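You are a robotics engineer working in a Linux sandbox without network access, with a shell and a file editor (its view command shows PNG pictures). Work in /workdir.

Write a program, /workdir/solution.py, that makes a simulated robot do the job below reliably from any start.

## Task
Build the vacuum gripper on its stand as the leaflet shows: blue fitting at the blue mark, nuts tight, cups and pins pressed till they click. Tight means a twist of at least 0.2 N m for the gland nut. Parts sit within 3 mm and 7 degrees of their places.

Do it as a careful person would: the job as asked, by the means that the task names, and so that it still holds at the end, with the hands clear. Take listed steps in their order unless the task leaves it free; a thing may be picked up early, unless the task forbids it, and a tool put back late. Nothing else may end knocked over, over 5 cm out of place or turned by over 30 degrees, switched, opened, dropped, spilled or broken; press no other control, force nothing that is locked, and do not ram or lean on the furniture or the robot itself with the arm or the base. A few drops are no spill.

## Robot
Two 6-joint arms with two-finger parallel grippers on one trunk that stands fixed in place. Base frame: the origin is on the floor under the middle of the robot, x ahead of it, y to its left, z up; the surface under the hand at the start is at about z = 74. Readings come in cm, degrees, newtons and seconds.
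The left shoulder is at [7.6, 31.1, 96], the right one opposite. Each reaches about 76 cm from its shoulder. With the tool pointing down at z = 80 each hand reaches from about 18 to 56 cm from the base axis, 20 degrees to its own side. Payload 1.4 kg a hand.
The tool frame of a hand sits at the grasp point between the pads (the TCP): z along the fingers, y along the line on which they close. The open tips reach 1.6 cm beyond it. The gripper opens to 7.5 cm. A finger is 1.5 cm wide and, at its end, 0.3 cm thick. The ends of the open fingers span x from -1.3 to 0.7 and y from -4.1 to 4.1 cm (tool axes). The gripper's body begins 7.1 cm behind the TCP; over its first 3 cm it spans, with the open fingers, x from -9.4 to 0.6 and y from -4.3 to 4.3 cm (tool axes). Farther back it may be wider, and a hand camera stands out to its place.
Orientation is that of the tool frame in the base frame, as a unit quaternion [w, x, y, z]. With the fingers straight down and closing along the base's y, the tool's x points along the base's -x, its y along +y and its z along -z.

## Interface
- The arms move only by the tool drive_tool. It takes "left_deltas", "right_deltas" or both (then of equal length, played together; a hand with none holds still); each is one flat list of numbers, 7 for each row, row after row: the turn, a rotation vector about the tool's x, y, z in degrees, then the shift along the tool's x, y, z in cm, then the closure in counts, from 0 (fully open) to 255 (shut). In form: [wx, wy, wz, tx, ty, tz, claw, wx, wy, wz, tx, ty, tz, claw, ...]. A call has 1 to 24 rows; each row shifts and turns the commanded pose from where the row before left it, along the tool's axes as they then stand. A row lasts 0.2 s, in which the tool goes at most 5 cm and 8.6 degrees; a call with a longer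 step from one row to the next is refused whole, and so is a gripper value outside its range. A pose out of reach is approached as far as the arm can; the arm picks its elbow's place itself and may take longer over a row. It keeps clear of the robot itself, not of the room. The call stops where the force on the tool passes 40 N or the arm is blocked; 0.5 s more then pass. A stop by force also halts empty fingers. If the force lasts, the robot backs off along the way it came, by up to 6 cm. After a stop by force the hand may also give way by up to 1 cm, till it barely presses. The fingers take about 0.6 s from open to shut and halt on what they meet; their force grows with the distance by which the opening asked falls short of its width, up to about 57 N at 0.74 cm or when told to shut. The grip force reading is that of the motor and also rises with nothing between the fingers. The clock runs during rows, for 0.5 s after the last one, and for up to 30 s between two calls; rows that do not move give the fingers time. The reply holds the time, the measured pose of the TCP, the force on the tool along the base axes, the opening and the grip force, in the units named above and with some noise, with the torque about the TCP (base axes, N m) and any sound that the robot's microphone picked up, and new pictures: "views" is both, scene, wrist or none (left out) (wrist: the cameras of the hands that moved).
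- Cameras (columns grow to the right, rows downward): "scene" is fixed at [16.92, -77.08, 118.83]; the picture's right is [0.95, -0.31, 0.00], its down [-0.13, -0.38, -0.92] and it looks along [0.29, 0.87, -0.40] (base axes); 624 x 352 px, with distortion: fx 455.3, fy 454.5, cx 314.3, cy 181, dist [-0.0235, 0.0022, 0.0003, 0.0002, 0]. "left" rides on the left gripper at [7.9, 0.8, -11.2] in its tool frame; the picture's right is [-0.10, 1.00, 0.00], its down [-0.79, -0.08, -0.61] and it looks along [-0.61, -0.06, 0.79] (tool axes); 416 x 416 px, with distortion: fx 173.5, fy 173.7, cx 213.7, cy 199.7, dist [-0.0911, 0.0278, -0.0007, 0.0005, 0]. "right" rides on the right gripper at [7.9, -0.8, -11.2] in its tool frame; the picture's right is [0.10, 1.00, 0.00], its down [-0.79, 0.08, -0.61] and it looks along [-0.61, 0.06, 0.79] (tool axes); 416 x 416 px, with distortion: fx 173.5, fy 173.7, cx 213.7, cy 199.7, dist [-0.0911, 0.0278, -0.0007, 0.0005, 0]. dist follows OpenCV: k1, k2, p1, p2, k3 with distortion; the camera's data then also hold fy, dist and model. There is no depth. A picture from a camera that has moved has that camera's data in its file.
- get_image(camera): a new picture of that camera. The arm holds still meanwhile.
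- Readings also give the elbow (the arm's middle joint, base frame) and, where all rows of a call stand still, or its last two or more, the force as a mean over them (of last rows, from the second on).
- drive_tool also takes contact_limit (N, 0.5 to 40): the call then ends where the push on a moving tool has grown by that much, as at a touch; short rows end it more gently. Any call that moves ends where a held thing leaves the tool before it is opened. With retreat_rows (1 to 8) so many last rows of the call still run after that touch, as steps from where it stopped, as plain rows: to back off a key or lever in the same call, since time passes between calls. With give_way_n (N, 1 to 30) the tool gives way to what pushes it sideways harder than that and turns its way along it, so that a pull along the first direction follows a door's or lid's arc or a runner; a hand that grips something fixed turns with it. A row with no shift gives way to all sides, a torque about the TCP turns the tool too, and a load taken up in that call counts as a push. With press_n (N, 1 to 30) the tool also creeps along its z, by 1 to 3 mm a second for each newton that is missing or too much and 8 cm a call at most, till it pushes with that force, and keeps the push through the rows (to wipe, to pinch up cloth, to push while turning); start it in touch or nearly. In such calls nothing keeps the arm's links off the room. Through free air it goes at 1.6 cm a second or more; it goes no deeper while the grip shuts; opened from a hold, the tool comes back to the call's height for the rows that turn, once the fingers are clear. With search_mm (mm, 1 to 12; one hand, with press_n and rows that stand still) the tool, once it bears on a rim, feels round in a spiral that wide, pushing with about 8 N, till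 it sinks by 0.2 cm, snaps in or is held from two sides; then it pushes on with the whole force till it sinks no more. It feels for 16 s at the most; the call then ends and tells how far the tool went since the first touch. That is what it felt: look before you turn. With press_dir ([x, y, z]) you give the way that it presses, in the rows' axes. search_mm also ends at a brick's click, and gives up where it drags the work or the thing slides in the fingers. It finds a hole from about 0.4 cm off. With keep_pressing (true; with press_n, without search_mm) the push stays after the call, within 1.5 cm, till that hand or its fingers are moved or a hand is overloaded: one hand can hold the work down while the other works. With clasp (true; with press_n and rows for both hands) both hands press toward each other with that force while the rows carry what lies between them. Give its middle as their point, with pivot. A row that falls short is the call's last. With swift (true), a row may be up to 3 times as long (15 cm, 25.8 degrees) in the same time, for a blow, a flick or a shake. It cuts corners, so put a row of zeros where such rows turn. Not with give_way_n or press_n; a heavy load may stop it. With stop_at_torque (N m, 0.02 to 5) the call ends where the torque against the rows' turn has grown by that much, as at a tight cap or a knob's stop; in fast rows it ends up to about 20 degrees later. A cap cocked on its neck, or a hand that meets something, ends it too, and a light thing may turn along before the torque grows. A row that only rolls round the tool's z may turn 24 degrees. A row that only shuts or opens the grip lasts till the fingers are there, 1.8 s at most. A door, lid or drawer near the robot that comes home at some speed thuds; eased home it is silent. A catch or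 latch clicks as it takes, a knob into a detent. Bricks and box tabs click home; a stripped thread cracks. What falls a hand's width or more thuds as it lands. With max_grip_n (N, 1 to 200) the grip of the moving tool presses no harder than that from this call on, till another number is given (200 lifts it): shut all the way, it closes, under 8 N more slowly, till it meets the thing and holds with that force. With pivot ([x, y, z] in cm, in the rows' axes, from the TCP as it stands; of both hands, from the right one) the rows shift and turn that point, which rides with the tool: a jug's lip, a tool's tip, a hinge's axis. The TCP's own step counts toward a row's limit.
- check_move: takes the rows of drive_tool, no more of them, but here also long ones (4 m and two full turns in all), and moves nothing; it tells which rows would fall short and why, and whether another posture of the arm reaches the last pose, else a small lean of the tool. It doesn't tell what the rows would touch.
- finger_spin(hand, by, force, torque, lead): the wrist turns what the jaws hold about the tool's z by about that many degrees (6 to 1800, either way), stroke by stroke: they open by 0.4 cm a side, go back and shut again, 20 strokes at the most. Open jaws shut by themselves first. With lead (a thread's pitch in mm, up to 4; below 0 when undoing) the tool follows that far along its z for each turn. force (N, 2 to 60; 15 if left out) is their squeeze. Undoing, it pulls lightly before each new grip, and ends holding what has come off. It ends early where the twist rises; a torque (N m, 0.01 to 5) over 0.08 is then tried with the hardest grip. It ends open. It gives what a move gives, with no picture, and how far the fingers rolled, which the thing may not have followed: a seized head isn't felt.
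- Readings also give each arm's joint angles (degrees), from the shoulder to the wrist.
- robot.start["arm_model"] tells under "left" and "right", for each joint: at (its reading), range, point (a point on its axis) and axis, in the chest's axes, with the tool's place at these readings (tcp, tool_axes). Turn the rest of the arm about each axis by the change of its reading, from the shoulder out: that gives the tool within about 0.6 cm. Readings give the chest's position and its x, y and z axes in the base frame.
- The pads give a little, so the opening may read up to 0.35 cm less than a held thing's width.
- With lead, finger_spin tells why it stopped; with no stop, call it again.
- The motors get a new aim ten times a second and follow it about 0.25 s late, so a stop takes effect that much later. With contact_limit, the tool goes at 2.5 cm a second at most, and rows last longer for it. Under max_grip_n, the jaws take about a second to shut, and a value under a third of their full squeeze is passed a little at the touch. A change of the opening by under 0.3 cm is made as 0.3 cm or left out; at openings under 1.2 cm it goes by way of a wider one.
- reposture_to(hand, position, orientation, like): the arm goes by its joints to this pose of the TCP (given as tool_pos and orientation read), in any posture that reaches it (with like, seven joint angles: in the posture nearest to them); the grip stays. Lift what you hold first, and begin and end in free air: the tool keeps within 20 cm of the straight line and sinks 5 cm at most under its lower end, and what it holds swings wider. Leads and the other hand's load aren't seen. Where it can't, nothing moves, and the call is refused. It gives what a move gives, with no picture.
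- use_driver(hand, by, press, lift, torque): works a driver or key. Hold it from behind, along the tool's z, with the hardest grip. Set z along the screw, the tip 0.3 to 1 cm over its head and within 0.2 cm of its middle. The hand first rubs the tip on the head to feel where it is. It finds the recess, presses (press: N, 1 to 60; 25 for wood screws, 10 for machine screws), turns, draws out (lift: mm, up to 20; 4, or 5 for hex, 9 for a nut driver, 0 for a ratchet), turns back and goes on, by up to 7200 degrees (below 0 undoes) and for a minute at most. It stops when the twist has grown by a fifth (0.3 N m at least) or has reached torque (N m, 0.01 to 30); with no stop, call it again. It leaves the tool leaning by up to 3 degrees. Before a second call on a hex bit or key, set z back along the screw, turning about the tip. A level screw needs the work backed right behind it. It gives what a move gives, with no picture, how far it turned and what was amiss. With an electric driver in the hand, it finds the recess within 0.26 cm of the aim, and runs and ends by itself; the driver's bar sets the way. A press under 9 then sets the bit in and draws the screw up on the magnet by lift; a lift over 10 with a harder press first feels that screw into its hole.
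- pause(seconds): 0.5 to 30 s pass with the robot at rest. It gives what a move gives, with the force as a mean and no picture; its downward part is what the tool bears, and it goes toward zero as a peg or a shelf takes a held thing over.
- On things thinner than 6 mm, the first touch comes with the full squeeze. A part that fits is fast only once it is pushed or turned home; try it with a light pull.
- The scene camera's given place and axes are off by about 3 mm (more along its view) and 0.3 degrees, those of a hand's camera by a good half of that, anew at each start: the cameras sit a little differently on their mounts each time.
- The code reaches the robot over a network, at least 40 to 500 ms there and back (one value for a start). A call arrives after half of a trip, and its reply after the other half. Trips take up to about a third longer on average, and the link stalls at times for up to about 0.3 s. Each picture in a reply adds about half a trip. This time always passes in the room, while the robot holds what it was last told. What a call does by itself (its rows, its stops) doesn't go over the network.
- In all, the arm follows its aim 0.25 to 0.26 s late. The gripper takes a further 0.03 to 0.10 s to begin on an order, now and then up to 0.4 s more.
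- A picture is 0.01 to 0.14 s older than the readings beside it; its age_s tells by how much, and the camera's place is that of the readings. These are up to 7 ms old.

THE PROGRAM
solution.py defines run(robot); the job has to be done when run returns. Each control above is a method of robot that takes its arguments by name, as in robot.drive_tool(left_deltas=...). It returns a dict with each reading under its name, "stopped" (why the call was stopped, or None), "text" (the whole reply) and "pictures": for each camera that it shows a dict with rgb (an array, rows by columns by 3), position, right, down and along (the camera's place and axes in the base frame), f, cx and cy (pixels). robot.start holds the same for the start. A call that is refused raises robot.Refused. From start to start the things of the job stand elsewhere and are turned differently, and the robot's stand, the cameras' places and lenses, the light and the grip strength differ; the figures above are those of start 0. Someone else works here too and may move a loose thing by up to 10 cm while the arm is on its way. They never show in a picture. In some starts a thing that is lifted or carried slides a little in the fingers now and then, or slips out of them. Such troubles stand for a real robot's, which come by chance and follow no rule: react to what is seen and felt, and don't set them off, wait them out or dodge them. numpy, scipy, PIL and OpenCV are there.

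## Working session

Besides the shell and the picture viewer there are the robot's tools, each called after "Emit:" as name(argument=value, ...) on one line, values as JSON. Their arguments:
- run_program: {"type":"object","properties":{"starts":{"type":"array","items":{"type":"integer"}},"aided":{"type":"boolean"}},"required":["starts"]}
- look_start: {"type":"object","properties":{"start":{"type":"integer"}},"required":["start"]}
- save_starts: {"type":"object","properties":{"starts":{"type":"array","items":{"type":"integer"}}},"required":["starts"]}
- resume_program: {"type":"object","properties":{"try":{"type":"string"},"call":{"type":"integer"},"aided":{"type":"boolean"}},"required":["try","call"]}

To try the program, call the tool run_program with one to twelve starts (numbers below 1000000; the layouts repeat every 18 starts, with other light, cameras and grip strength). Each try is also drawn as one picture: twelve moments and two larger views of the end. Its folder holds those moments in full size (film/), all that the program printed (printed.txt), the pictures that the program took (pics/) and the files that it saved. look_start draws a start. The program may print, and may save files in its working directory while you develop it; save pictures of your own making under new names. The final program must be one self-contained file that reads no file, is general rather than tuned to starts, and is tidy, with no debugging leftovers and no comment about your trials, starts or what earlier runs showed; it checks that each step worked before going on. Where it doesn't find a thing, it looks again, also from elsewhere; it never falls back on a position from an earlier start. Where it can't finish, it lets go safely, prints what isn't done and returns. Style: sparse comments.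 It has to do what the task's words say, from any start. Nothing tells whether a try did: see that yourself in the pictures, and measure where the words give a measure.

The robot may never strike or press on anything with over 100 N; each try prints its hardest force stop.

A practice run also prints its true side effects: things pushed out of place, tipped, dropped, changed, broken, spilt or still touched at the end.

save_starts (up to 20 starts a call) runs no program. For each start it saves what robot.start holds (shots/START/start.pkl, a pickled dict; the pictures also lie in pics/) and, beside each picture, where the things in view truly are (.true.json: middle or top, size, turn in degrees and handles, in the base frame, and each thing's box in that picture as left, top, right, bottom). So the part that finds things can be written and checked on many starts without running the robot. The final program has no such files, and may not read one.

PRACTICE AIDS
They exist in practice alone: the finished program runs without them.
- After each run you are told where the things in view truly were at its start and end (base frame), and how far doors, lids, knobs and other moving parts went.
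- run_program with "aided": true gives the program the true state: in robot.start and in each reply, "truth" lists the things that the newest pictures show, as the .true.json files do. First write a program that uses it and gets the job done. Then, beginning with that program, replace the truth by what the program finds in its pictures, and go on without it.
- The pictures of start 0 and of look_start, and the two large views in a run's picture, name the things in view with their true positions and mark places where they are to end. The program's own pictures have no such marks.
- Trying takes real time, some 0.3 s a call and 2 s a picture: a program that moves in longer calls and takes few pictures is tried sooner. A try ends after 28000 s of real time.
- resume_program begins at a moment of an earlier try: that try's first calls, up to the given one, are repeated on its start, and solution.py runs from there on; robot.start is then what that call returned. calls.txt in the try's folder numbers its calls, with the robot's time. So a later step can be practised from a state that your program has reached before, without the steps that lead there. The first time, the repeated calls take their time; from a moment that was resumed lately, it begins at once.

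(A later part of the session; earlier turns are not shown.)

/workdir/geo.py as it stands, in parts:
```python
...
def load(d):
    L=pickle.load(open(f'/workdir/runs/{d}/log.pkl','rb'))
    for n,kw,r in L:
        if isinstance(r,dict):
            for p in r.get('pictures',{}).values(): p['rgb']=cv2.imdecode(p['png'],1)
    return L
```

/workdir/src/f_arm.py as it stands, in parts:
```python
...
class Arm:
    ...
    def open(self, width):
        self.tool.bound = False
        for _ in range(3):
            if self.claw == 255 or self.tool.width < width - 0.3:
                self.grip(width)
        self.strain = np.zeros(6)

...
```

View /workdir/v/a.png

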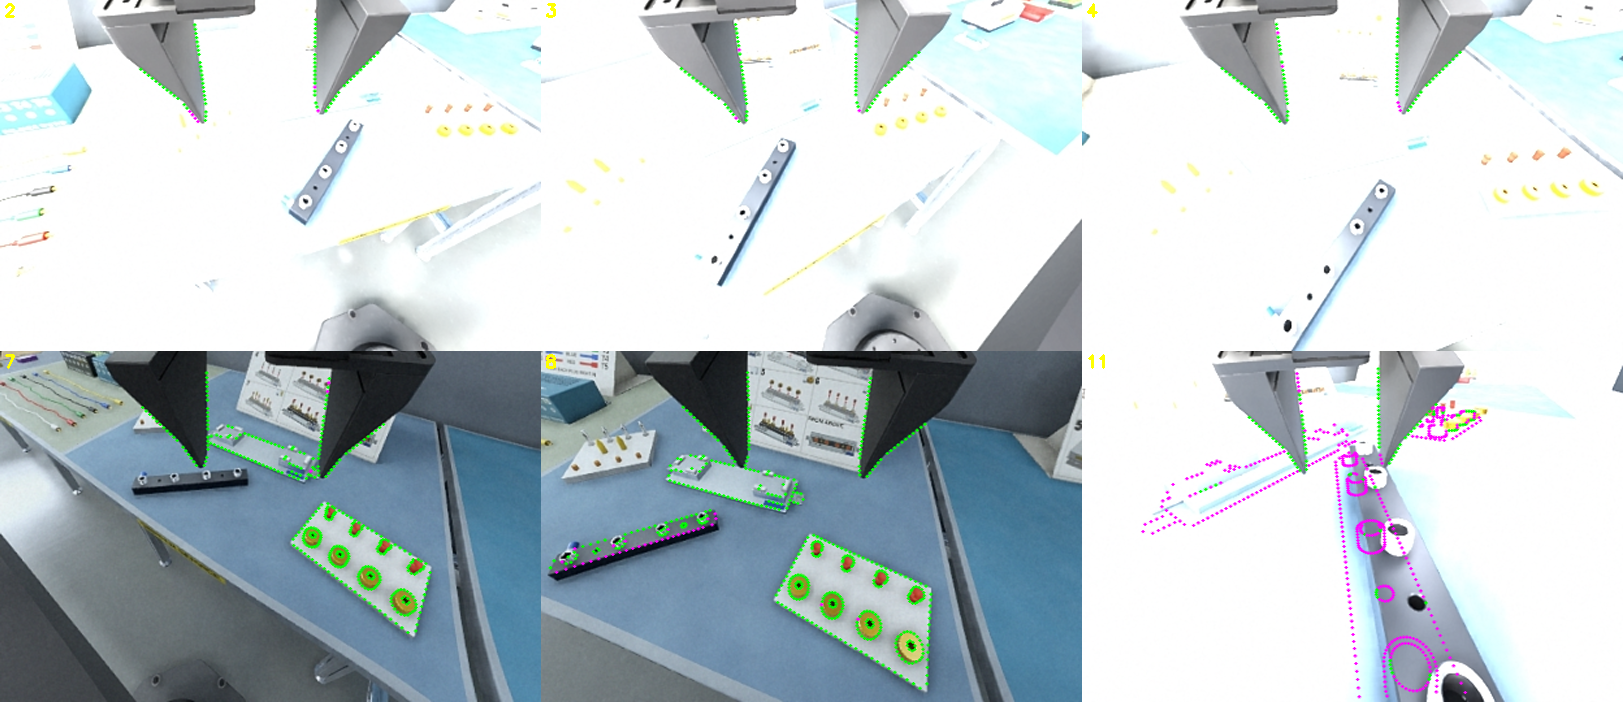

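```bash
cd /workdir; cat src/b_vis.py
```

```text
from a_kin import *


TABLE = 74.0
COLOURS = {
    'mat': (108, 140, 178), 'white': (205, 212, 222), 'alu': (180, 196, 216), 'bar': (50, 56, 70),
    'hole': (8, 8, 10), 'chrome': (185, 192, 205), 'bronze': (165, 110, 60), 'pin': (175, 155, 45),
    'brass': (165, 140, 45), 'red': (175, 55, 45), 'blue': (40, 85, 190), 'hand': (40, 42, 48), 'mirror': (0, 0, 0)}
MATERIALS = list(COLOURS)
PALETTE = np.array(list(COLOURS.values()), float)
SHADES = {'mat': 'mat', 'white': 'light', 'alu': 'light', 'bar': 'dark', 'bronze': 'yellow', 'pin': 'yellow',
          'brass': 'yellow', 'red': 'red', 'blue': 'blue'}
MAT_TONE = np.array([4.95, -0.39, -0.22])
OPPONENT = np.array([[0.2, 0.2, 0.2], [0.71, -0.71, 0.0], [0.41, 0.41, -0.82]])


def on_mat(X):
    return (X[..., 0] > 17) & (X[..., 0] < 72) & (X[..., 1] > -46) & (X[..., 1] < 53)


def mat_tone(spots):
    """The bluest of the common tones in an overview of the bench."""
    spots = np.vstack([MAT_TONE, spots[(np.abs(spots - MAT_TONE) < [0.9, 0.55, 0.35]).all(1)]])
    alike = (np.abs(spots[:, None] - spots) < [0.3, 0.05, 0.04]).all(2)
    common = alike.sum(1) > 0.6 * alike.sum(1).max()
    return np.median(spots[alike[np.where(common, spots[:, 1], np.inf).argmin()]], 0)


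class Hull:
    """Convex solid given by its corners."""

    def __init__(self, points, material, weight=1.0, crease=0.0, base=1.0):
        self.points, self.material = np.array(points, float), MATERIALS.index(material)
        self.weight, self.crease, self.base = weight, crease, base
        hull = ConvexHull(self.points)
        self.planes = np.unique(hull.equations.round(6), axis=0)
        self.centre = self.points.mean(0)
        self.radius = np.linalg.norm(self.points - self.centre, axis=1).max()
        self.edges = []
        for i, others in enumerate(hull.neighbors):
            for j in others[others > i]:
                a, b = hull.equations[i, :3], hull.equations[j, :3]
                if a @ b < 0.99999:
                    self.edges.append((*np.intersect1d(hull.simplices[i], hull.simplices[j]), a, b))

    def outline(self, eye, spacing):
        for i, j, a, b in self.edges:
            p, q = self.points[i], self.points[j]
            front = int(a @ (eye - p) > 0) + int(b @ (eye - p) > 0)
            weight = [0, self.base if min(a[2], b[2]) < -0.99 else 1, self.crease if max(a[2], b[2]) > 0.99 else 0][front]
            if weight:
                dp, dq = np.linalg.norm(p - eye), np.linalg.norm(q - eye)
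                n = int(np.linalg.norm((p - eye) / dp - (q - eye) / dq) / spacing)
                s = np.arange(1, n) / max(n, 1)
                s = s * dp / (s * dp + (1 - s) * dq)
                yield p + s[:, None] * (q - p), unit(q - p), (a + b) * [1, 1, front == 1], weight, front == 2

    def hit(self, eye, rays):
        rate = rays @ self.planes[:, :3].T
        t = -(self.planes[:, :3] @ eye + self.planes[:, 3]) / np.where(rate == 0, 1e-12, rate)
        near, far = np.where(rate < 0, t, -np.inf).max(1), np.where(rate >= 0, t, np.inf).min(1)
        return np.where((near < far) & (near > 0), near, np.inf)


def box(x0, x1, y0, y1, z0, z1, *style):
    return Hull([(x, y, z) for x in (x0, x1) for y in (y0, y1) for z in (z0, z1)], *style)


class Cone:
    """Frustum round a line parallel to the body's z."""

    def __init__(self, z0, z1, r0, r1, material, weight=1.0, x=0.0):
        self.foot, self.length, self.r0, self.r1 = np.array([x, 0.0, z0]), z1 - z0, r0, r1
        self.material, self.weight = MATERIALS.index(material), weight
        self.slope = (r1 - r0) / self.length
        self.centre = self.foot + UP * self.length / 2
        self.radius = np.hypot(self.length / 2, max(r0, r1))

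    def outline(self, eye, spacing):
        e = eye - self.foot
        step = spacing * np.linalg.norm(e) * 0.6
        toward = np.arctan2(e[1], e[0])
        half = np.arccos(np.clip((self.r0 + self.slope * e[2]) / max(np.hypot(*e[:2]), 1e-6), -1, 1))
        for z, r, facing in ((0.0, self.r0, e[2] < 0), (self.length, self.r1, e[2] > self.length)):
            a0, a1 = (half, 2 * np.pi - half) if facing else (-half, half)
            n = int(round((a1 - a0) * r / step))
            a = toward + a0 + (a1 - a0) * (np.arange(n) + 0.5) / max(n, 1)
            X = self.foot + np.c_[r * np.cos(a), r * np.sin(a), np.full(n, z)]
            yield X, np.c_[-np.sin(a), np.cos(a), np.zeros(n)], X - self.centre, 1, False
        for a in (toward - half, toward + half) if 0 < half < np.pi else ():
            out = np.array([np.cos(a), np.sin(a), 0.0])
            line = out * (self.r1 - self.r0) + UP * self.length
            n = int(round(np.linalg.norm(np.cross(line, unit(e))) / step))
            yield self.foot + out * self.r0 + ((np.arange(n) + 0.5) / max(n, 1))[:, None] * line, unit(line), out, 1, False

    def hit(self, eye, rays):
        e = eye - self.foot
        r, dr = self.r0 + self.slope * e[2], self.slope * rays[:, 2]
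        a = (rays[:, :2] ** 2).sum(1) - dr * dr
        b = rays[:, :2] @ e[:2] - r * dr
        disc = b * b - a * (e[:2] @ e[:2] - r * r)
        t = (-b - np.sqrt(np.maximum(disc, 0))) / np.where(a == 0, 1e-12, a)
        z = e[2] + t * rays[:, 2]
        best = np.where((disc > 0) & (t > 0) & (z >= 0) & (z <= self.length), t, np.inf)
        for z, radius in ((0.0, self.r0), (self.length, self.r1)):
            t = (z - e[2]) / np.where(rays[:, 2] == 0, 1e-12, rays[:, 2])
            inside = (t > 0) & (((e[:2] + t[:, None] * rays[:, :2]) ** 2).sum(1) < radius ** 2)
            best = np.where(inside, np.minimum(best, t), best)
        return best


class View:
    """A picture with the estimate of the camera's true pose."""

    def __init__(self, picture, camera):
        self.rgb = picture['rgb'].astype(np.float32)
        self.camera, self.p, self.R = camera, camera.p, camera.R
        self.f = np.array([picture['f'], picture.get('fy', picture['f'])])
        self.c = np.array([picture['cx'], picture['cy']]) - 0.5
        self.dist = np.array(picture.get('dist', np.zeros(5)), float)

    def lens(self, X):
        x, y = np.clip(X[:, :2] / np.maximum(X[:, 2:], 1e-3), -3, 3).T
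        k1, k2, p1, p2, k3 = self.dist
        r = x * x + y * y
        s = 1 + r * (k1 + r * (k2 + r * k3))
        return np.c_[x * s + 2 * p1 * x * y + p2 * (r + 2 * x * x), y * s + p1 * (r + 2 * y * y) + 2 * p2 * x * y] * self.f + self.c

    def project(self, X):
        return self.lens((np.reshape(X, (-1, 3)) - self.p) @ self.R)

    def rays(self, uv):
        K = np.array([[self.f[0], 0, self.c[0]], [0, self.f[1], self.c[1]], [0, 0, 1]])
        n = cv2.undistortPointsIter(np.array(uv, float).reshape(-1, 1, 2), K, self.dist, None, None, (3, 30, 1e-6))[:, 0]
        return unit(np.c_[n, np.ones(len(n))] @ self.R.T)

    def within(self, uv, border=2):
        return ((uv >= border) & (uv <= np.array(self.rgb.shape[1::-1]) - 1 - border)).all(-1)

    def sample(self, uv, image=None):
        uv = uv.astype(np.float32)
        return cv2.remap(self.rgb if image is None else image, uv[..., 0], uv[..., 1], cv2.INTER_CUBIC, borderMode=cv2.BORDER_REPLICATE)

    def on_table(self, uv, height=0.0):
        rays = self.rays(uv)
        return self.p + rays * ((TABLE + height - self.p[2]) / np.minimum(rays[:, 2:], -1e-3))

    @cached_property
    def shades(self):
        """Masks of the broad colour classes, judged against the mat."""
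        log = np.log(cv2.GaussianBlur(self.rgb, (0, 0), 0.6) + 10)
        tone = np.stack([log.mean(-1), log[..., 0] - log[..., 2], log[..., 0] - log[..., 1]], -1)
        uv = np.mgrid[:tone.shape[1]:8, :tone.shape[0]:8].reshape(2, -1).T
        spots, places = tone[uv[:, 1], uv[:, 0]], self.on_table(uv)
        if self.camera.mat is None:
            self.camera.mat = mat_tone(spots[(np.abs(places[:, :2] - [42, 3]) < [16, 27]).all(1)])
        spots = spots[on_mat(places) & (np.abs(spots - self.camera.mat) < [0.75, 0.15, 0.1]).all(1)]
        light, warm, red = np.moveaxis(tone - (np.median(spots, 0) if len(spots) > 20 else self.camera.mat), -1, 0)
        return {'mat': (np.abs(warm) < 0.1) & (np.abs(light) < 0.5),
                'light': (light > -0.1) & (warm > 0.1) & (warm < 0.7),
                'dark': (light < -0.3) & (warm < 0.7) & ((light < -0.5) | (warm > 0.08)),
                'yellow': (warm > 0.7) & (red < 0.56 * warm),
                'red': (warm > 0.7) & (red > 0.56 * warm),
                'blue': (warm < -0.3) & (warm - red < -0.17)}


def cast(bodies, eye, rays):
    """Depth, material, body and solid that each ray meets first."""
    depth = np.where((rays[:, 2] < -1e-3) & (eye[2] > TABLE), (TABLE - 0.02 - eye[2]) / np.minimum(rays[:, 2], -1e-3), 1e4)
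    found = np.tile([0, -1, -1], (len(rays), 1))
    for i, body in enumerate(bodies):
        e, local = body.R.T @ (eye - body.p), rays @ body.R
        for j, solid in enumerate(body.solids):
            to = solid.centre - e
            reach = to @ to - solid.radius ** 2
            near = np.flatnonzero(local @ to > np.sqrt(reach)) if reach > 0 else np.arange(len(rays))
            if len(near):
                t = solid.hit(e, local[near])
                closer = t < depth[near]
                depth[near[closer]], found[near[closer]] = t[closer], (solid.material, i, j)
    return depth, *found.T


def outlines(view, bodies, wanted, spacing=3.0):
    """Points on the visible outlines of the wanted bodies, with the colour step expected across each."""
    rows = []
    for i, body in enumerate(bodies):
        eye = body.R.T @ (view.p - body.p)
        for j, solid in enumerate(body.solids if body in wanted else ()):
            for X, T, away, weight, crease in solid.outline(eye, spacing / view.f[0]) if solid.weight else ():
                row = np.empty((len(X), 17))
                row[:, :3], row[:, 3:6], row[:, 6:9], row[:, 9:12] = X, body.at(X), T @ body.R.T, away @ body.R.T
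                row[:, 12:] = i, j, solid.weight * weight, solid.material, crease
                rows.append(row)
    rows = np.vstack(rows + [np.zeros((0, 17))])
    rows = rows[view.within(view.project(rows[:, 3:6]), 3)]
    local, X, T, away = (rows[:, k:k + 3] for k in (0, 3, 6, 9))
    owner, part, material = (rows[:, k].astype(int) for k in (12, 13, 15))
    distance, ray = np.linalg.norm(X - view.p, axis=1), unit(X - view.p)
    out = unit(np.cross(T, ray))
    out *= np.sign((away * out).sum(1))[:, None]
    crease = rows[:, 16] > 0
    shifts = np.array([-0.15, -1.3, 0.4, 1.6, -3.0, 3.0]) / view.f[0]
    depth, seen, whose, which = (a.reshape(6, -1) for a in cast(bodies, view.p, unit(ray + shifts[:, None, None] * out).reshape(-1, 3)))
    hand = MATERIALS.index('hand')
    good = (whose[0] == owner) & (which[0] == part) & (seen[1] == material)
    good &= np.where(crease, (seen[3] == material) | (seen[3] == 0), (seen[2] == seen[3]) & (seen[2] != material))
    good &= (material == hand) | (seen != hand).all(0)
    uv = view.project(X)
    normal = unit(view.project(X + 0.01 * T) - uv)[:, ::-1] * [1, -1]
    normal *= np.sign((normal * (view.project(X + 0.01 * out) - uv)).sum(1))[:, None]
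    squashed = np.array([body.kind == 'cup' and body.parent is view.camera.parent for body in bodies])[owner]
    good &= ~squashed | (np.abs(normal[:, 0]) < 0.7)
    edges = dict(local=local, uv=uv, normal=normal, owner=owner, part=part, weight=rows[:, 14], inner=material, outer=seen[2],
                 step=PALETTE[seen[2]] * (1 - 0.3 * crease[:, None]) - PALETTE[material])
    return {k: v[good] for k, v in edges.items()}


def scan(view, edges, reach):
    """Strength of the expected colour step along each outline point's normal, in steps of half a pixel."""
    s = np.arange(-reach - 2.0, reach + 2.01, 0.5)
    profile = view.sample(edges['uv'][:, None] + s[:, None] * edges['normal'][:, None]) @ OPPONENT.T
    step = edges['step'] @ OPPONENT.T
    change = ((profile[:, 6:] - profile[:, :-6]) * 0.25 + (profile[:, 5:-1] - profile[:, 1:-5]) * 0.5
              + (profile[:, 4:-2] - profile[:, 2:-4]) * 0.45)
    shiny = (edges['inner'] == MATERIALS.index('mirror')) | (edges['outer'] == MATERIALS.index('mirror'))
    slope = np.where(shiny[:, None], np.linalg.norm(change, axis=2), np.einsum('nsc,nc->ns', change, unit(step)))
    return s[3:-3], slope, np.where(shiny, 40, np.linalg.norm(step, axis=1))


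def measure(view, edges, reach):
    """Adds to each outline point the nearest colour step and how far it is trusted."""
    s, slope, size = scan(view, edges, reach)
    s, a, b, c = s[1:-1], slope[:, :-2], slope[:, 1:-1], slope[:, 2:]
    score = np.where((b >= a) & (b > c), np.minimum(b, size[:, None]) * np.exp(-0.5 * (s / reach) ** 2), 0)
    k, n = score.argmax(1), np.arange(len(score))
    a, b, c, hit = a[n, k], b[n, k], c[n, k], score[n, k] > 0
    offset = s[k] + 0.25 * (c - a) / np.maximum(2 * b - a - c, 1e-3) * hit
    found = edges['uv'] + offset[:, None] * edges['normal']
    inside, outside = view.sample(found[:, None] + np.array([[-1.5], [1.5]]) * edges['normal'][:, None]).mean(2).T
    trust = edges['weight'] * hit * (b > 0.2 * size) * (size > 12) * np.clip((b - 4) / 16, 0, 1)
    return dict(edges, found=found, trust=trust, contrast=(inside - outside) / (np.abs(inside + outside) + 1))
```

```bash
cd /workdir; export OMP_NUM_THREADS=1; cat > expo.py <<'E'
import pickle,glob,sys,cv2,numpy as np
for d in sorted(glob.glob('runs/'+sys.argv[1])):
    try: L=pickle.load(open(d+'/log.pkl','rb'))
    except Exception: continue
    o=[d[5:],'L%d'%(int(d[14:].split('_')[0])%18)]
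    for s in('left','right'):
        P=[(i,r['pictures'][s]) for i,(n,k,r) in enumerate(L) if s in r.get('pictures',{})]
        o.append(s[0])
        for i,p in P[:3]+P[3:][::max(1,len(P)//4)]:
            im=cv2.imdecode(p['png'],1);o.append('%d/%d'%(im.mean(),100*(im.min(2)>245).mean()))
    print(*o)
E
python expo.py '02[5-8]*'; ls shots | tr '\n' ' '; ls runs/028_start122 runs/028_start122/pics | head -30
```

```text
025_start72 L0 l 108/0 124/0 118/0 112/0 112/0 137/0 117/0 r 105/0 112/0 112/0 113/0 118/0 123/0 120/0
025_start74 L2 l 111/0 127/0 112/0 125/0 120/0 128/0 119/0 r 90/0 100/0 86/0 87/0 104/0 95/0 88/0
025_start75 L3 l 146/5 146/0 133/0 157/9 163/10 155/8 142/0 r 128/0 150/5 138/0 149/3 135/0 134/0 155/0
025_start76 L4 l 106/0 127/0 106/0 127/0 118/0 117/0 115/0 r 98/0 127/0 115/0 118/1 108/0 104/0 109/0
025_start77 L5 l 107/0 137/0 126/0 126/0 121/0 125/0 129/0 r 113/0 135/0 144/9 134/0 131/0 149/9 130/0
025_start78 L6 l 113/0 148/0 132/0 143/0 141/3 150/2 134/0 r 121/0 114/0 125/0 131/0 141/0 134/1 137/0
025_start79 L7 l 104/0 109/0 102/0 111/0 96/0 100/0 107/0 r 101/0 111/0 98/0 112/0 121/0 113/0 115/0
025_start80 L8 l 114/0 134/0 133/0 139/0 140/0 133/0 122/0 r 149/10 137/0 149/5 160/15 164/20 153/11 138/0
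025_start82 L10 l 103/0 119/0 113/0 117/0 106/0 102/0 114/0 r 100/0 115/0 120/0 128/1 120/1 114/0 125/0
025_start84 L12 l 115/0 121/0 121/0 128/0 117/0 130/0 136/0 r 102/0 117/0 113/0 111/0 119/0 105/0 118/0
025_start86 L14 l 112/0 126/0 119/0 121/0 124/0 122/0 113/0 r 105/0 132/0 129/0 111/0 136/0 135/0 118/0
025_start87 L15 l 119/0 122/0 117/0 122/0 117/0 108/0 122/0 r 108/0 124/0 133/5 126/0 144/2 127/0 151/7
026_start104 L14 l 123/0 134/0 142/0 162/1 153/0 135/0 143/0 r 137/0 155/0 154/1 142/0 160/0 157/0 150/0
026_start73 L1 l 131/0 144/0 133/0 141/0 132/0 106/0 127/0 r 124/0 125/0 115/0 123/0 121/0 119/0 110/0
026_start81 L9 l 112/0 131/1 123/0 136/0 153/5 132/0 136/0 r 105/0 116/0 127/0 110/0 119/0 117/0 119/0
026_start83 L11 l 137/0 148/0 149/0 147/0 146/0 132/0 139/0 r 93/0 100/0 108/0 117/0 106/0 114/0 107/0
026_start85 L13 l 124/0 148/1 141/0 142/0 123/0 130/0 141/1 r 128/0 135/0 121/0 130/0 124/0 122/0 148/0
026_start88 L16 l 104/0 125/0 111/0 117/0 129/0 114/0 111/0 r 108/0 118/0 126/3 113/0 143/5 138/4 134/1
026_start89 L17 l 134/0 131/0 121/0 134/0 125/0 139/0 132/0 r 108/0 124/0 128/0 132/0 117/0 105/0 121/0
026_start92 L2 l 123/0 139/0 139/0 140/0 138/0 151/1 154/3 r 118/0 130/0 127/0 124/0 137/0 133/0 130/0
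026_start94 L4 l 107/0 128/0 109/0 120/0 109/0 106/0 119/0 r 103/0 114/0 114/0 109/0 109/0 113/0 94/0
026_start96 L6 l 105/0 127/0 118/0 124/0 116/0 119/0 120/0 r 88/0 104/0 116/0 106/0 110/0 99/0 123/0
026_start97 L7 l 127/0 153/5 147/1 161/10 149/1 160/3 139/0 r 129/0 130/0 132/0 135/0 137/0 129/0 144/0
026_start98 L8 l 110/0 137/0 132/0 127/0 150/4 146/4 112/0 r 124/0 138/4 141/6 144/7 133/0 152/8 157/17
027_start73 L1 l 131/0 144/0 133/0 141/0 r 124/0 125/0 115/0 123/0 122/0 120/0 122/0
027_start77 L5 l 107/0 138/0 125/0 126/0 r 113/0 135/0 144/8 134/0 134/0 140/1 136/3
027_start86 L14 l 112/0 126/0 120/0 121/0 r 105/0 132/0 128/0 111/0 114/0 122/0 111/0
027_start88 L16 l 104/0 125/0 111/0 117/0 r 108/0 118/0 125/2 113/0 104/0 126/3 99/0
027_start92 L2 l 123/0 140/0 137/0 140/0 r 118/0 130/0 126/0 124/0 121/0 116/0 119/0
027_start94 L4 l 107/0 128/0 108/0 120/0 r 103/0 114/0 114/0 109/0 93/0 99/0 92/0
028_start105 L15 l 103/0 110/0 97/0 112/0 97/0 120/0 101/0 r 109/0 131/0 118/0 121/0 126/0 138/0 128/0
028_start107 L17 l 133/2 136/0 121/0 122/0 115/0 127/0 119/0 r 98/0 115/0 112/0 120/0 115/0 106/0 98/0
028_start109 L1 l 119/0 120/0 122/2 127/0 110/0 82/0 115/0 r 97/0 108/0 121/0 110/0 101/0 100/0 106/0
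028_start110 L2 l 131/0 158/0 150/0 148/0 134/0 160/1 147/0 r 128/0 146/1 140/0 134/0 142/0 143/0 122/0
028_start112 L4 l 117/0 124/0 133/0 146/0 134/0 115/0 138/0 r 119/0 142/0 130/0 127/0 125/0 122/0 140/0
028_start114 L6 l 134/0 144/0 129/0 125/0 116/0 154/0 134/0 r 128/0 124/0 142/4 131/0 152/1 143/0 146/0
028_start115 L7 l 120/0 134/0 123/0 132/0 132/0 135/0 133/0 r 112/0 120/0 131/1 125/0 106/0 115/0 141/4
028_start116 L8 l 115/0 140/0 135/0 144/2 144/0 143/0 133/4 r 102/0 116/0 116/0 112/0 114/0 113/0 133/0
028_start118 L10 l 130/0 131/0 123/0 122/0 127/0 125/0 142/0 r 100/0 124/0 134/0 122/0 123/0 129/0 124/0
028_start120 L12 l 132/1 134/0 134/0 123/0 139/1 134/2 131/0 r 175/9 173/18 182/24 169/19 177/26 164/23 175/22
028_start121 L13 l 121/0 143/0 140/0 151/0 118/0 148/0 156/8 r 109/0 115/0 125/0 120/0 123/0 117/0 120/0
028_start122 L14 l 223/64 233/71 233/69 236/76 223/71 233/71 233/77 r 115/0 133/0 120/0 123/0 117/0 121/0 90/0
0 1 10 11 12 13 14 15 16 17 2 3 4 5 6 7 8 9 runs/028_start122:
calls.txt
film
film.png
log.pkl
o.txt
pics
printed.txt
snaps.pkl
solution.py

runs/028_start122/pics:
000_left.json
000_left.png
000_right.json
000_right.png
000_scene.json
000_scene.png
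002_left.json
002_left.png
004_left.json
004_left.png
006_left.json
006_left.png
010_right.json
010_right.png
011_right.json
011_right.png
013_right.json
013_right.png
```

```bash
cd /workdir; export OMP_NUM_THREADS=1; python - <<'E'
import cv2,numpy as np
rows=[]
for d in ('028_start122','026_start104','028_start120'):
    ims=[cv2.imread(f'runs/{d}/pics/000_{s}.png') for s in('left','right','scene')]
    ims[2]=cv2.resize(ims[2],(737,416));rows.append(np.hstack(ims))
cv2.imwrite('v/a.png',np.vstack(rows))
E
cat runs/028_start122/pics/000_left.json; cat runs/028_start122/pics/002_left.json
```

```text
{"position": [15.1, 50.52, 108.03], "right": [0.0856, 0.9964, -0.0034], "down": [0.7953, -0.0663, 0.6025], "along": [0.6, -0.0542, -0.7982], "f": 173.5, "cx": 213.7, "cy": 199.7, "fy": 173.7, "dist": [-0.0911, 0.0278, -0.0007, 0.0005, 0], "model": "radial", "age_s": 0.041}{"position": [22.67, 30.47, 108.83], "right": [0.2609, 0.9651, 0.023], "down": [0.5671, -0.1726, 0.8054], "along": [0.7812, -0.197, -0.5924], "f": 173.5, "cx": 213.7, "cy": 199.7, "fy": 173.7, "dist": [-0.0911, 0.0278, -0.0007, 0.0005, 0], "model": "radial", "age_s": 0.05}
```

View /workdir/v/a.png

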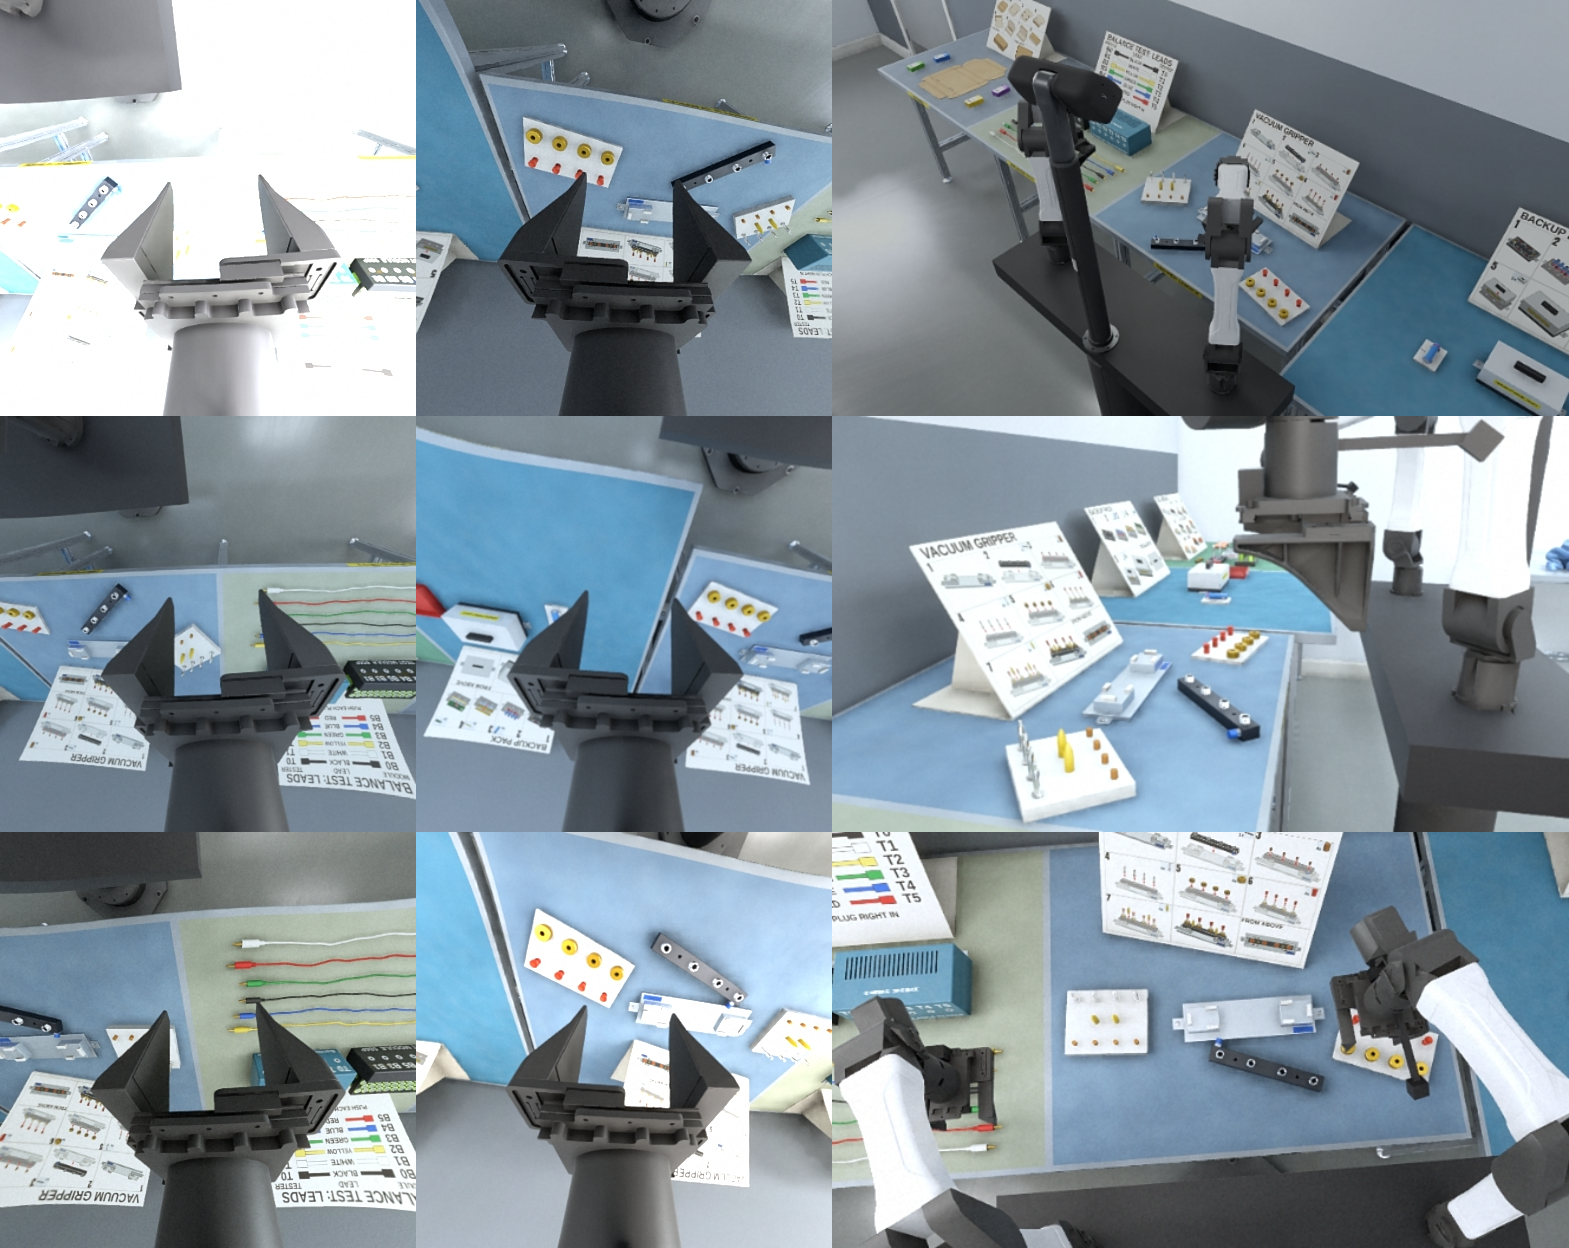

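Emit:
save_starts(starts=[1000,1001,1002,1003,1004,1005,1006,1007,1008,1009,1010,1011,1012,1013,1014,1015,1016,1017,1018,1019])

```text
shots/1000: start.pkl, pics/000_scene.true.json, pics/000_right.true.json, pics/000_left.true.json
shots/1001: start.pkl, pics/000_scene.true.json, pics/000_right.true.json, pics/000_left.true.json
shots/1002: start.pkl, pics/000_scene.true.json, pics/000_right.true.json, pics/000_left.true.json
shots/1003: start.pkl, pics/000_scene.true.json, pics/000_right.true.json, pics/000_left.true.json
shots/1004: start.pkl, pics/000_scene.true.json, pics/000_right.true.json, pics/000_left.true.json
shots/1005: start.pkl, pics/000_scene.true.json, pics/000_right.true.json, pics/000_left.true.json
shots/1006: start.pkl, pics/000_scene.true.json, pics/000_right.true.json, pics/000_left.true.json
shots/1007: start.pkl, pics/000_scene.true.json, pics/000_right.true.json, pics/000_left.true.json
shots/1008: start.pkl, pics/000_scene.true.json, pics/000_right.true.json, pics/000_left.true.json
shots/1009: start.pkl, pics/000_scene.true.json, pics/000_right.true.json, pics/000_left.true.json
shots/1010: start.pkl, pics/000_scene.true.json, pics/000_right.true.json, pics/000_left.true.json
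shots/1011: start.pkl, pics/000_scene.true.json, pics/000_right.true.json, pics/000_left.true.json
shots/1012: start.pkl, pics/000_scene.true.json, pics/000_right.true.json, pics/000_left.true.json
shots/1013: start.pkl, pics/000_scene.true.json, pics/000_right.true.json, pics/000_left.true.json
shots/1014: start.pkl, pics/000_scene.true.json, pics/000_right.true.json, pics/000_left.true.json
shots/1015: start.pkl, pics/000_scene.true.json, pics/000_right.true.json, pics/000_left.true.json
shots/1016: start.pkl, pics/000_scene.true.json, pics/000_right.true.json, pics/000_left.true.json
shots/1017: start.pkl, pics/000_scene.true.json, pics/000_right.true.json, pics/000_left.true.json
shots/1018: start.pkl, pics/000_scene.true.json, pics/000_right.true.json, pics/000_left.true.json
shots/1019: start.pkl, pics/000_scene.true.json, pics/000_right.true.json, pics/000_left.true.json
```

```bash
cd /workdir; cat > expo2.py <<'E'
import glob,cv2,numpy as np,sys
o=[]
for d in sorted(glob.glob('shots/'+sys.argv[1])):
    r=[]
    for s in('left','right','scene'):
        im=cv2.imread(glob.glob(f'{d}/pics/*{s}.png')[0]);r.append('%d/%d'%(im.mean(),100*(im.min(2)>245).mean()))
    o.append(d[6:]+':'+','.join(r))
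print(*o)
E
python expo2.py '1???'
```

```text
1000:113/3,97/0,143/2 1001:128/0,119/0,120/0 1002:128/1,104/0,139/6 1003:89/0,106/0,113/0 1004:143/11,121/0,117/0 1005:132/1,113/0,134/0 1006:129/3,101/0,117/0 1007:95/0,108/0,127/3 1008:134/1,126/0,140/0 1009:134/4,100/0,124/0 1010:115/0,112/0,127/0 1011:133/0,130/0,134/0 1012:108/0,98/0,122/1 1013:132/4,127/0,126/0 1014:119/3,105/0,107/0 1015:116/0,118/0,143/0 1016:141/3,118/0,141/7 1017:120/0,124/0,150/7 1018:127/0,105/0,131/0 1019:128/0,123/1,123/0
```

Emit:
save_starts(starts=[1022,1040,1058,1076,1094,1112,1130,1148,1166,1184,1202,1220,1020,1038,1056,1074,1092,1110,1023,1024])

```text
shots/1022: start.pkl, pics/000_scene.true.json, pics/000_right.true.json, pics/000_left.true.json
shots/1040: start.pkl, pics/000_scene.true.json, pics/000_right.true.json, pics/000_left.true.json
shots/1058: start.pkl, pics/000_scene.true.json, pics/000_right.true.json, pics/000_left.true.json
shots/1076: start.pkl, pics/000_scene.true.json, pics/000_right.true.json, pics/000_left.true.json
shots/1094: start.pkl, pics/000_scene.true.json, pics/000_right.true.json, pics/000_left.true.json
shots/1112: start.pkl, pics/000_scene.true.json, pics/000_right.true.json, pics/000_left.true.json
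shots/1130: start.pkl, pics/000_scene.true.json, pics/000_right.true.json, pics/000_left.true.json
shots/1148: start.pkl, pics/000_scene.true.json, pics/000_right.true.json, pics/000_left.true.json
shots/1166: start.pkl, pics/000_scene.true.json, pics/000_right.true.json, pics/000_left.true.json
shots/1184: start.pkl, pics/000_scene.true.json, pics/000_right.true.json, pics/000_left.true.json
shots/1202: start.pkl, pics/000_scene.true.json, pics/000_right.true.json, pics/000_left.true.json
shots/1220: start.pkl, pics/000_scene.true.json, pics/000_right.true.json, pics/000_left.true.json
shots/1020: start.pkl, pics/000_scene.true.json, pics/000_right.true.json, pics/000_left.true.json
shots/1038: start.pkl, pics/000_scene.true.json, pics/000_right.true.json, pics/000_left.true.json
shots/1056: start.pkl, pics/000_scene.true.json, pics/000_right.true.json, pics/000_left.true.json
shots/1074: start.pkl, pics/000_scene.true.json, pics/000_right.true.json, pics/000_left.true.json
shots/1092: start.pkl, pics/000_scene.true.json, pics/000_right.true.json, pics/000_left.true.json
shots/1110: start.pkl, pics/000_scene.true.json, pics/000_right.true.json, pics/000_left.true.json
shots/1023: start.pkl, pics/000_scene.true.json, pics/000_right.true.json, pics/000_left.true.json
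shots/1024: start.pkl, pics/000_scene.true.json, pics/000_right.true.json, pics/000_left.true.json
```

Emit:
save_starts(starts=[2000,2001,2002,2003,2004,2005,2006,2007,2008,2009,2010,2011,2012,2013,2014,2015,2016,2017,2018,2019])

```text
shots/2000: start.pkl, pics/000_scene.true.json, pics/000_right.true.json, pics/000_left.true.json
shots/2001: start.pkl, pics/000_scene.true.json, pics/000_right.true.json, pics/000_left.true.json
shots/2002: start.pkl, pics/000_scene.true.json, pics/000_right.true.json, pics/000_left.true.json
shots/2003: start.pkl, pics/000_scene.true.json, pics/000_right.true.json, pics/000_left.true.json
shots/2004: start.pkl, pics/000_scene.true.json, pics/000_right.true.json, pics/000_left.true.json
shots/2005: start.pkl, pics/000_scene.true.json, pics/000_right.true.json, pics/000_left.true.json
shots/2006: start.pkl, pics/000_scene.true.json, pics/000_right.true.json, pics/000_left.true.json
shots/2007: start.pkl, pics/000_scene.true.json, pics/000_right.true.json, pics/000_left.true.json
shots/2008: start.pkl, pics/000_scene.true.json, pics/000_right.true.json, pics/000_left.true.json
shots/2009: start.pkl, pics/000_scene.true.json, pics/000_right.true.json, pics/000_left.true.json
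shots/2010: start.pkl, pics/000_scene.true.json, pics/000_right.true.json, pics/000_left.true.json
shots/2011: start.pkl, pics/000_scene.true.json, pics/000_right.true.json, pics/000_left.true.json
shots/2012: start.pkl, pics/000_scene.true.json, pics/000_right.true.json, pics/000_left.true.json
shots/2013: start.pkl, pics/000_scene.true.json, pics/000_right.true.json, pics/000_left.true.json
shots/2014: start.pkl, pics/000_scene.true.json, pics/000_right.true.json, pics/000_left.true.json
shots/2015: start.pkl, pics/000_scene.true.json, pics/000_right.true.json, pics/000_left.true.json
shots/2016: start.pkl, pics/000_scene.true.json, pics/000_right.true.json, pics/000_left.true.json
shots/2017: start.pkl, pics/000_scene.true.json, pics/000_right.true.json, pics/000_left.true.json
shots/2018: start.pkl, pics/000_scene.true.json, pics/000_right.true.json, pics/000_left.true.json
shots/2019: start.pkl, pics/000_scene.true.json, pics/000_right.true.json, pics/000_left.true.json
```

Emit:
save_starts(starts=[2020,2021,2022,2023,2024,2025,2026,2027,2028,2029,2030,2031,2032,2033,2034,2035,2036,2037,2038,2039])

```text
shots/2020: start.pkl, pics/000_scene.true.json, pics/000_right.true.json, pics/000_left.true.json
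shots/2021: start.pkl, pics/000_scene.true.json, pics/000_right.true.json, pics/000_left.true.json
shots/2022: start.pkl, pics/000_scene.true.json, pics/000_right.true.json, pics/000_left.true.json
shots/2023: start.pkl, pics/000_scene.true.json, pics/000_right.true.json, pics/000_left.true.json
shots/2024: start.pkl, pics/000_scene.true.json, pics/000_right.true.json, pics/000_left.true.json
shots/2025: start.pkl, pics/000_scene.true.json, pics/000_right.true.json, pics/000_left.true.json
shots/2026: start.pkl, pics/000_scene.true.json, pics/000_right.true.json, pics/000_left.true.json
shots/2027: start.pkl, pics/000_scene.true.json, pics/000_right.true.json, pics/000_left.true.json
shots/2028: start.pkl, pics/000_scene.true.json, pics/000_right.true.json, pics/000_left.true.json
shots/2029: start.pkl, pics/000_scene.true.json, pics/000_right.true.json, pics/000_left.true.json
shots/2030: start.pkl, pics/000_scene.true.json, pics/000_right.true.json, pics/000_left.true.json
shots/2031: start.pkl, pics/000_scene.true.json, pics/000_right.true.json, pics/000_left.true.json
shots/2032: start.pkl, pics/000_scene.true.json, pics/000_right.true.json, pics/000_left.true.json
shots/2033: start.pkl, pics/000_scene.true.json, pics/000_right.true.json, pics/000_left.true.json
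shots/2034: start.pkl, pics/000_scene.true.json, pics/000_right.true.json, pics/000_left.true.json
shots/2035: start.pkl, pics/000_scene.true.json, pics/000_right.true.json, pics/000_left.true.json
shots/2036: start.pkl, pics/000_scene.true.json, pics/000_right.true.json, pics/000_left.true.json
shots/2037: start.pkl, pics/000_scene.true.json, pics/000_right.true.json, pics/000_left.true.json
shots/2038: start.pkl, pics/000_scene.true.json, pics/000_right.true.json, pics/000_left.true.json
shots/2039: start.pkl, pics/000_scene.true.json, pics/000_right.true.json, pics/000_left.true.json
```

```bash
cd /workdir; python expo2.py '1[0-9][2-9]?';python expo2.py '1[1-9][01]?'; python expo2.py '2???'
```

```text
1020:118/0,128/1,116/0 1022:120/0,105/0,152/9 1023:113/0,119/0,140/0 1024:121/0,110/0,128/0 1038:144/10,115/0,136/1 1040:137/1,128/0,148/1 1056:122/0,111/0,139/0 1058:126/0,97/0,138/4 1074:121/0,115/0,135/0 1076:122/0,110/0,127/0 1092:122/0,117/0,135/0 1094:136/5,109/0,142/0 1130:83/0,95/0,118/0 1148:115/0,105/0,120/0 1166:149/4,129/0,155/2 1184:103/0,125/1,140/1 1220:124/0,116/0,150/7
1110:115/0,121/0,139/1 1112:90/0,99/0,121/0 1202:114/0,106/0,144/4
2000:99/0,110/0,108/0 2001:101/0,96/0,127/0 2002:114/0,121/0,129/0 2003:93/0,121/0,135/1 2004:121/0,119/0,138/6 2005:118/0,109/0,108/0 2006:108/0,116/0,123/0 2007:100/0,100/0,123/0 2008:138/0,149/4,136/0 2009:140/9,93/0,114/0 2010:124/0,120/0,117/0 2011:100/0,96/0,134/5 2012:107/0,97/0,128/0 2013:136/1,129/0,134/0 2014:144/6,123/0,139/0 2015:130/0,105/0,122/0 2016:166/17,108/0,117/0 2017:126/0,119/0,127/0 2018:132/0,114/0,140/0 2019:124/0,113/0,138/0 2020:118/0,111/0,120/0 2021:111/0,104/0,117/0 2022:122/2,100/0,120/0 2023:102/0,106/0,125/0 2024:108/0,113/0,128/0 2025:117/0,101/0,124/0 2026:129/0,130/2,121/0 2027:130/0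,121/0,134/0 2028:103/0,93/0,126/0 2029:98/0,94/0,104/0 2030:124/0,131/3,126/0 2031:120/1,116/0,123/0 2032:139/3,125/0,161/8 2033:131/2,100/0,105/0 2034:130/0,115/0,134/0 2035:129/0,134/1,146/2 2036:131/0,113/0,137/6 2037:117/2,113/0,123/0 2038:109/0,102/0,112/0 2039:110/0,124/2,137/0
```

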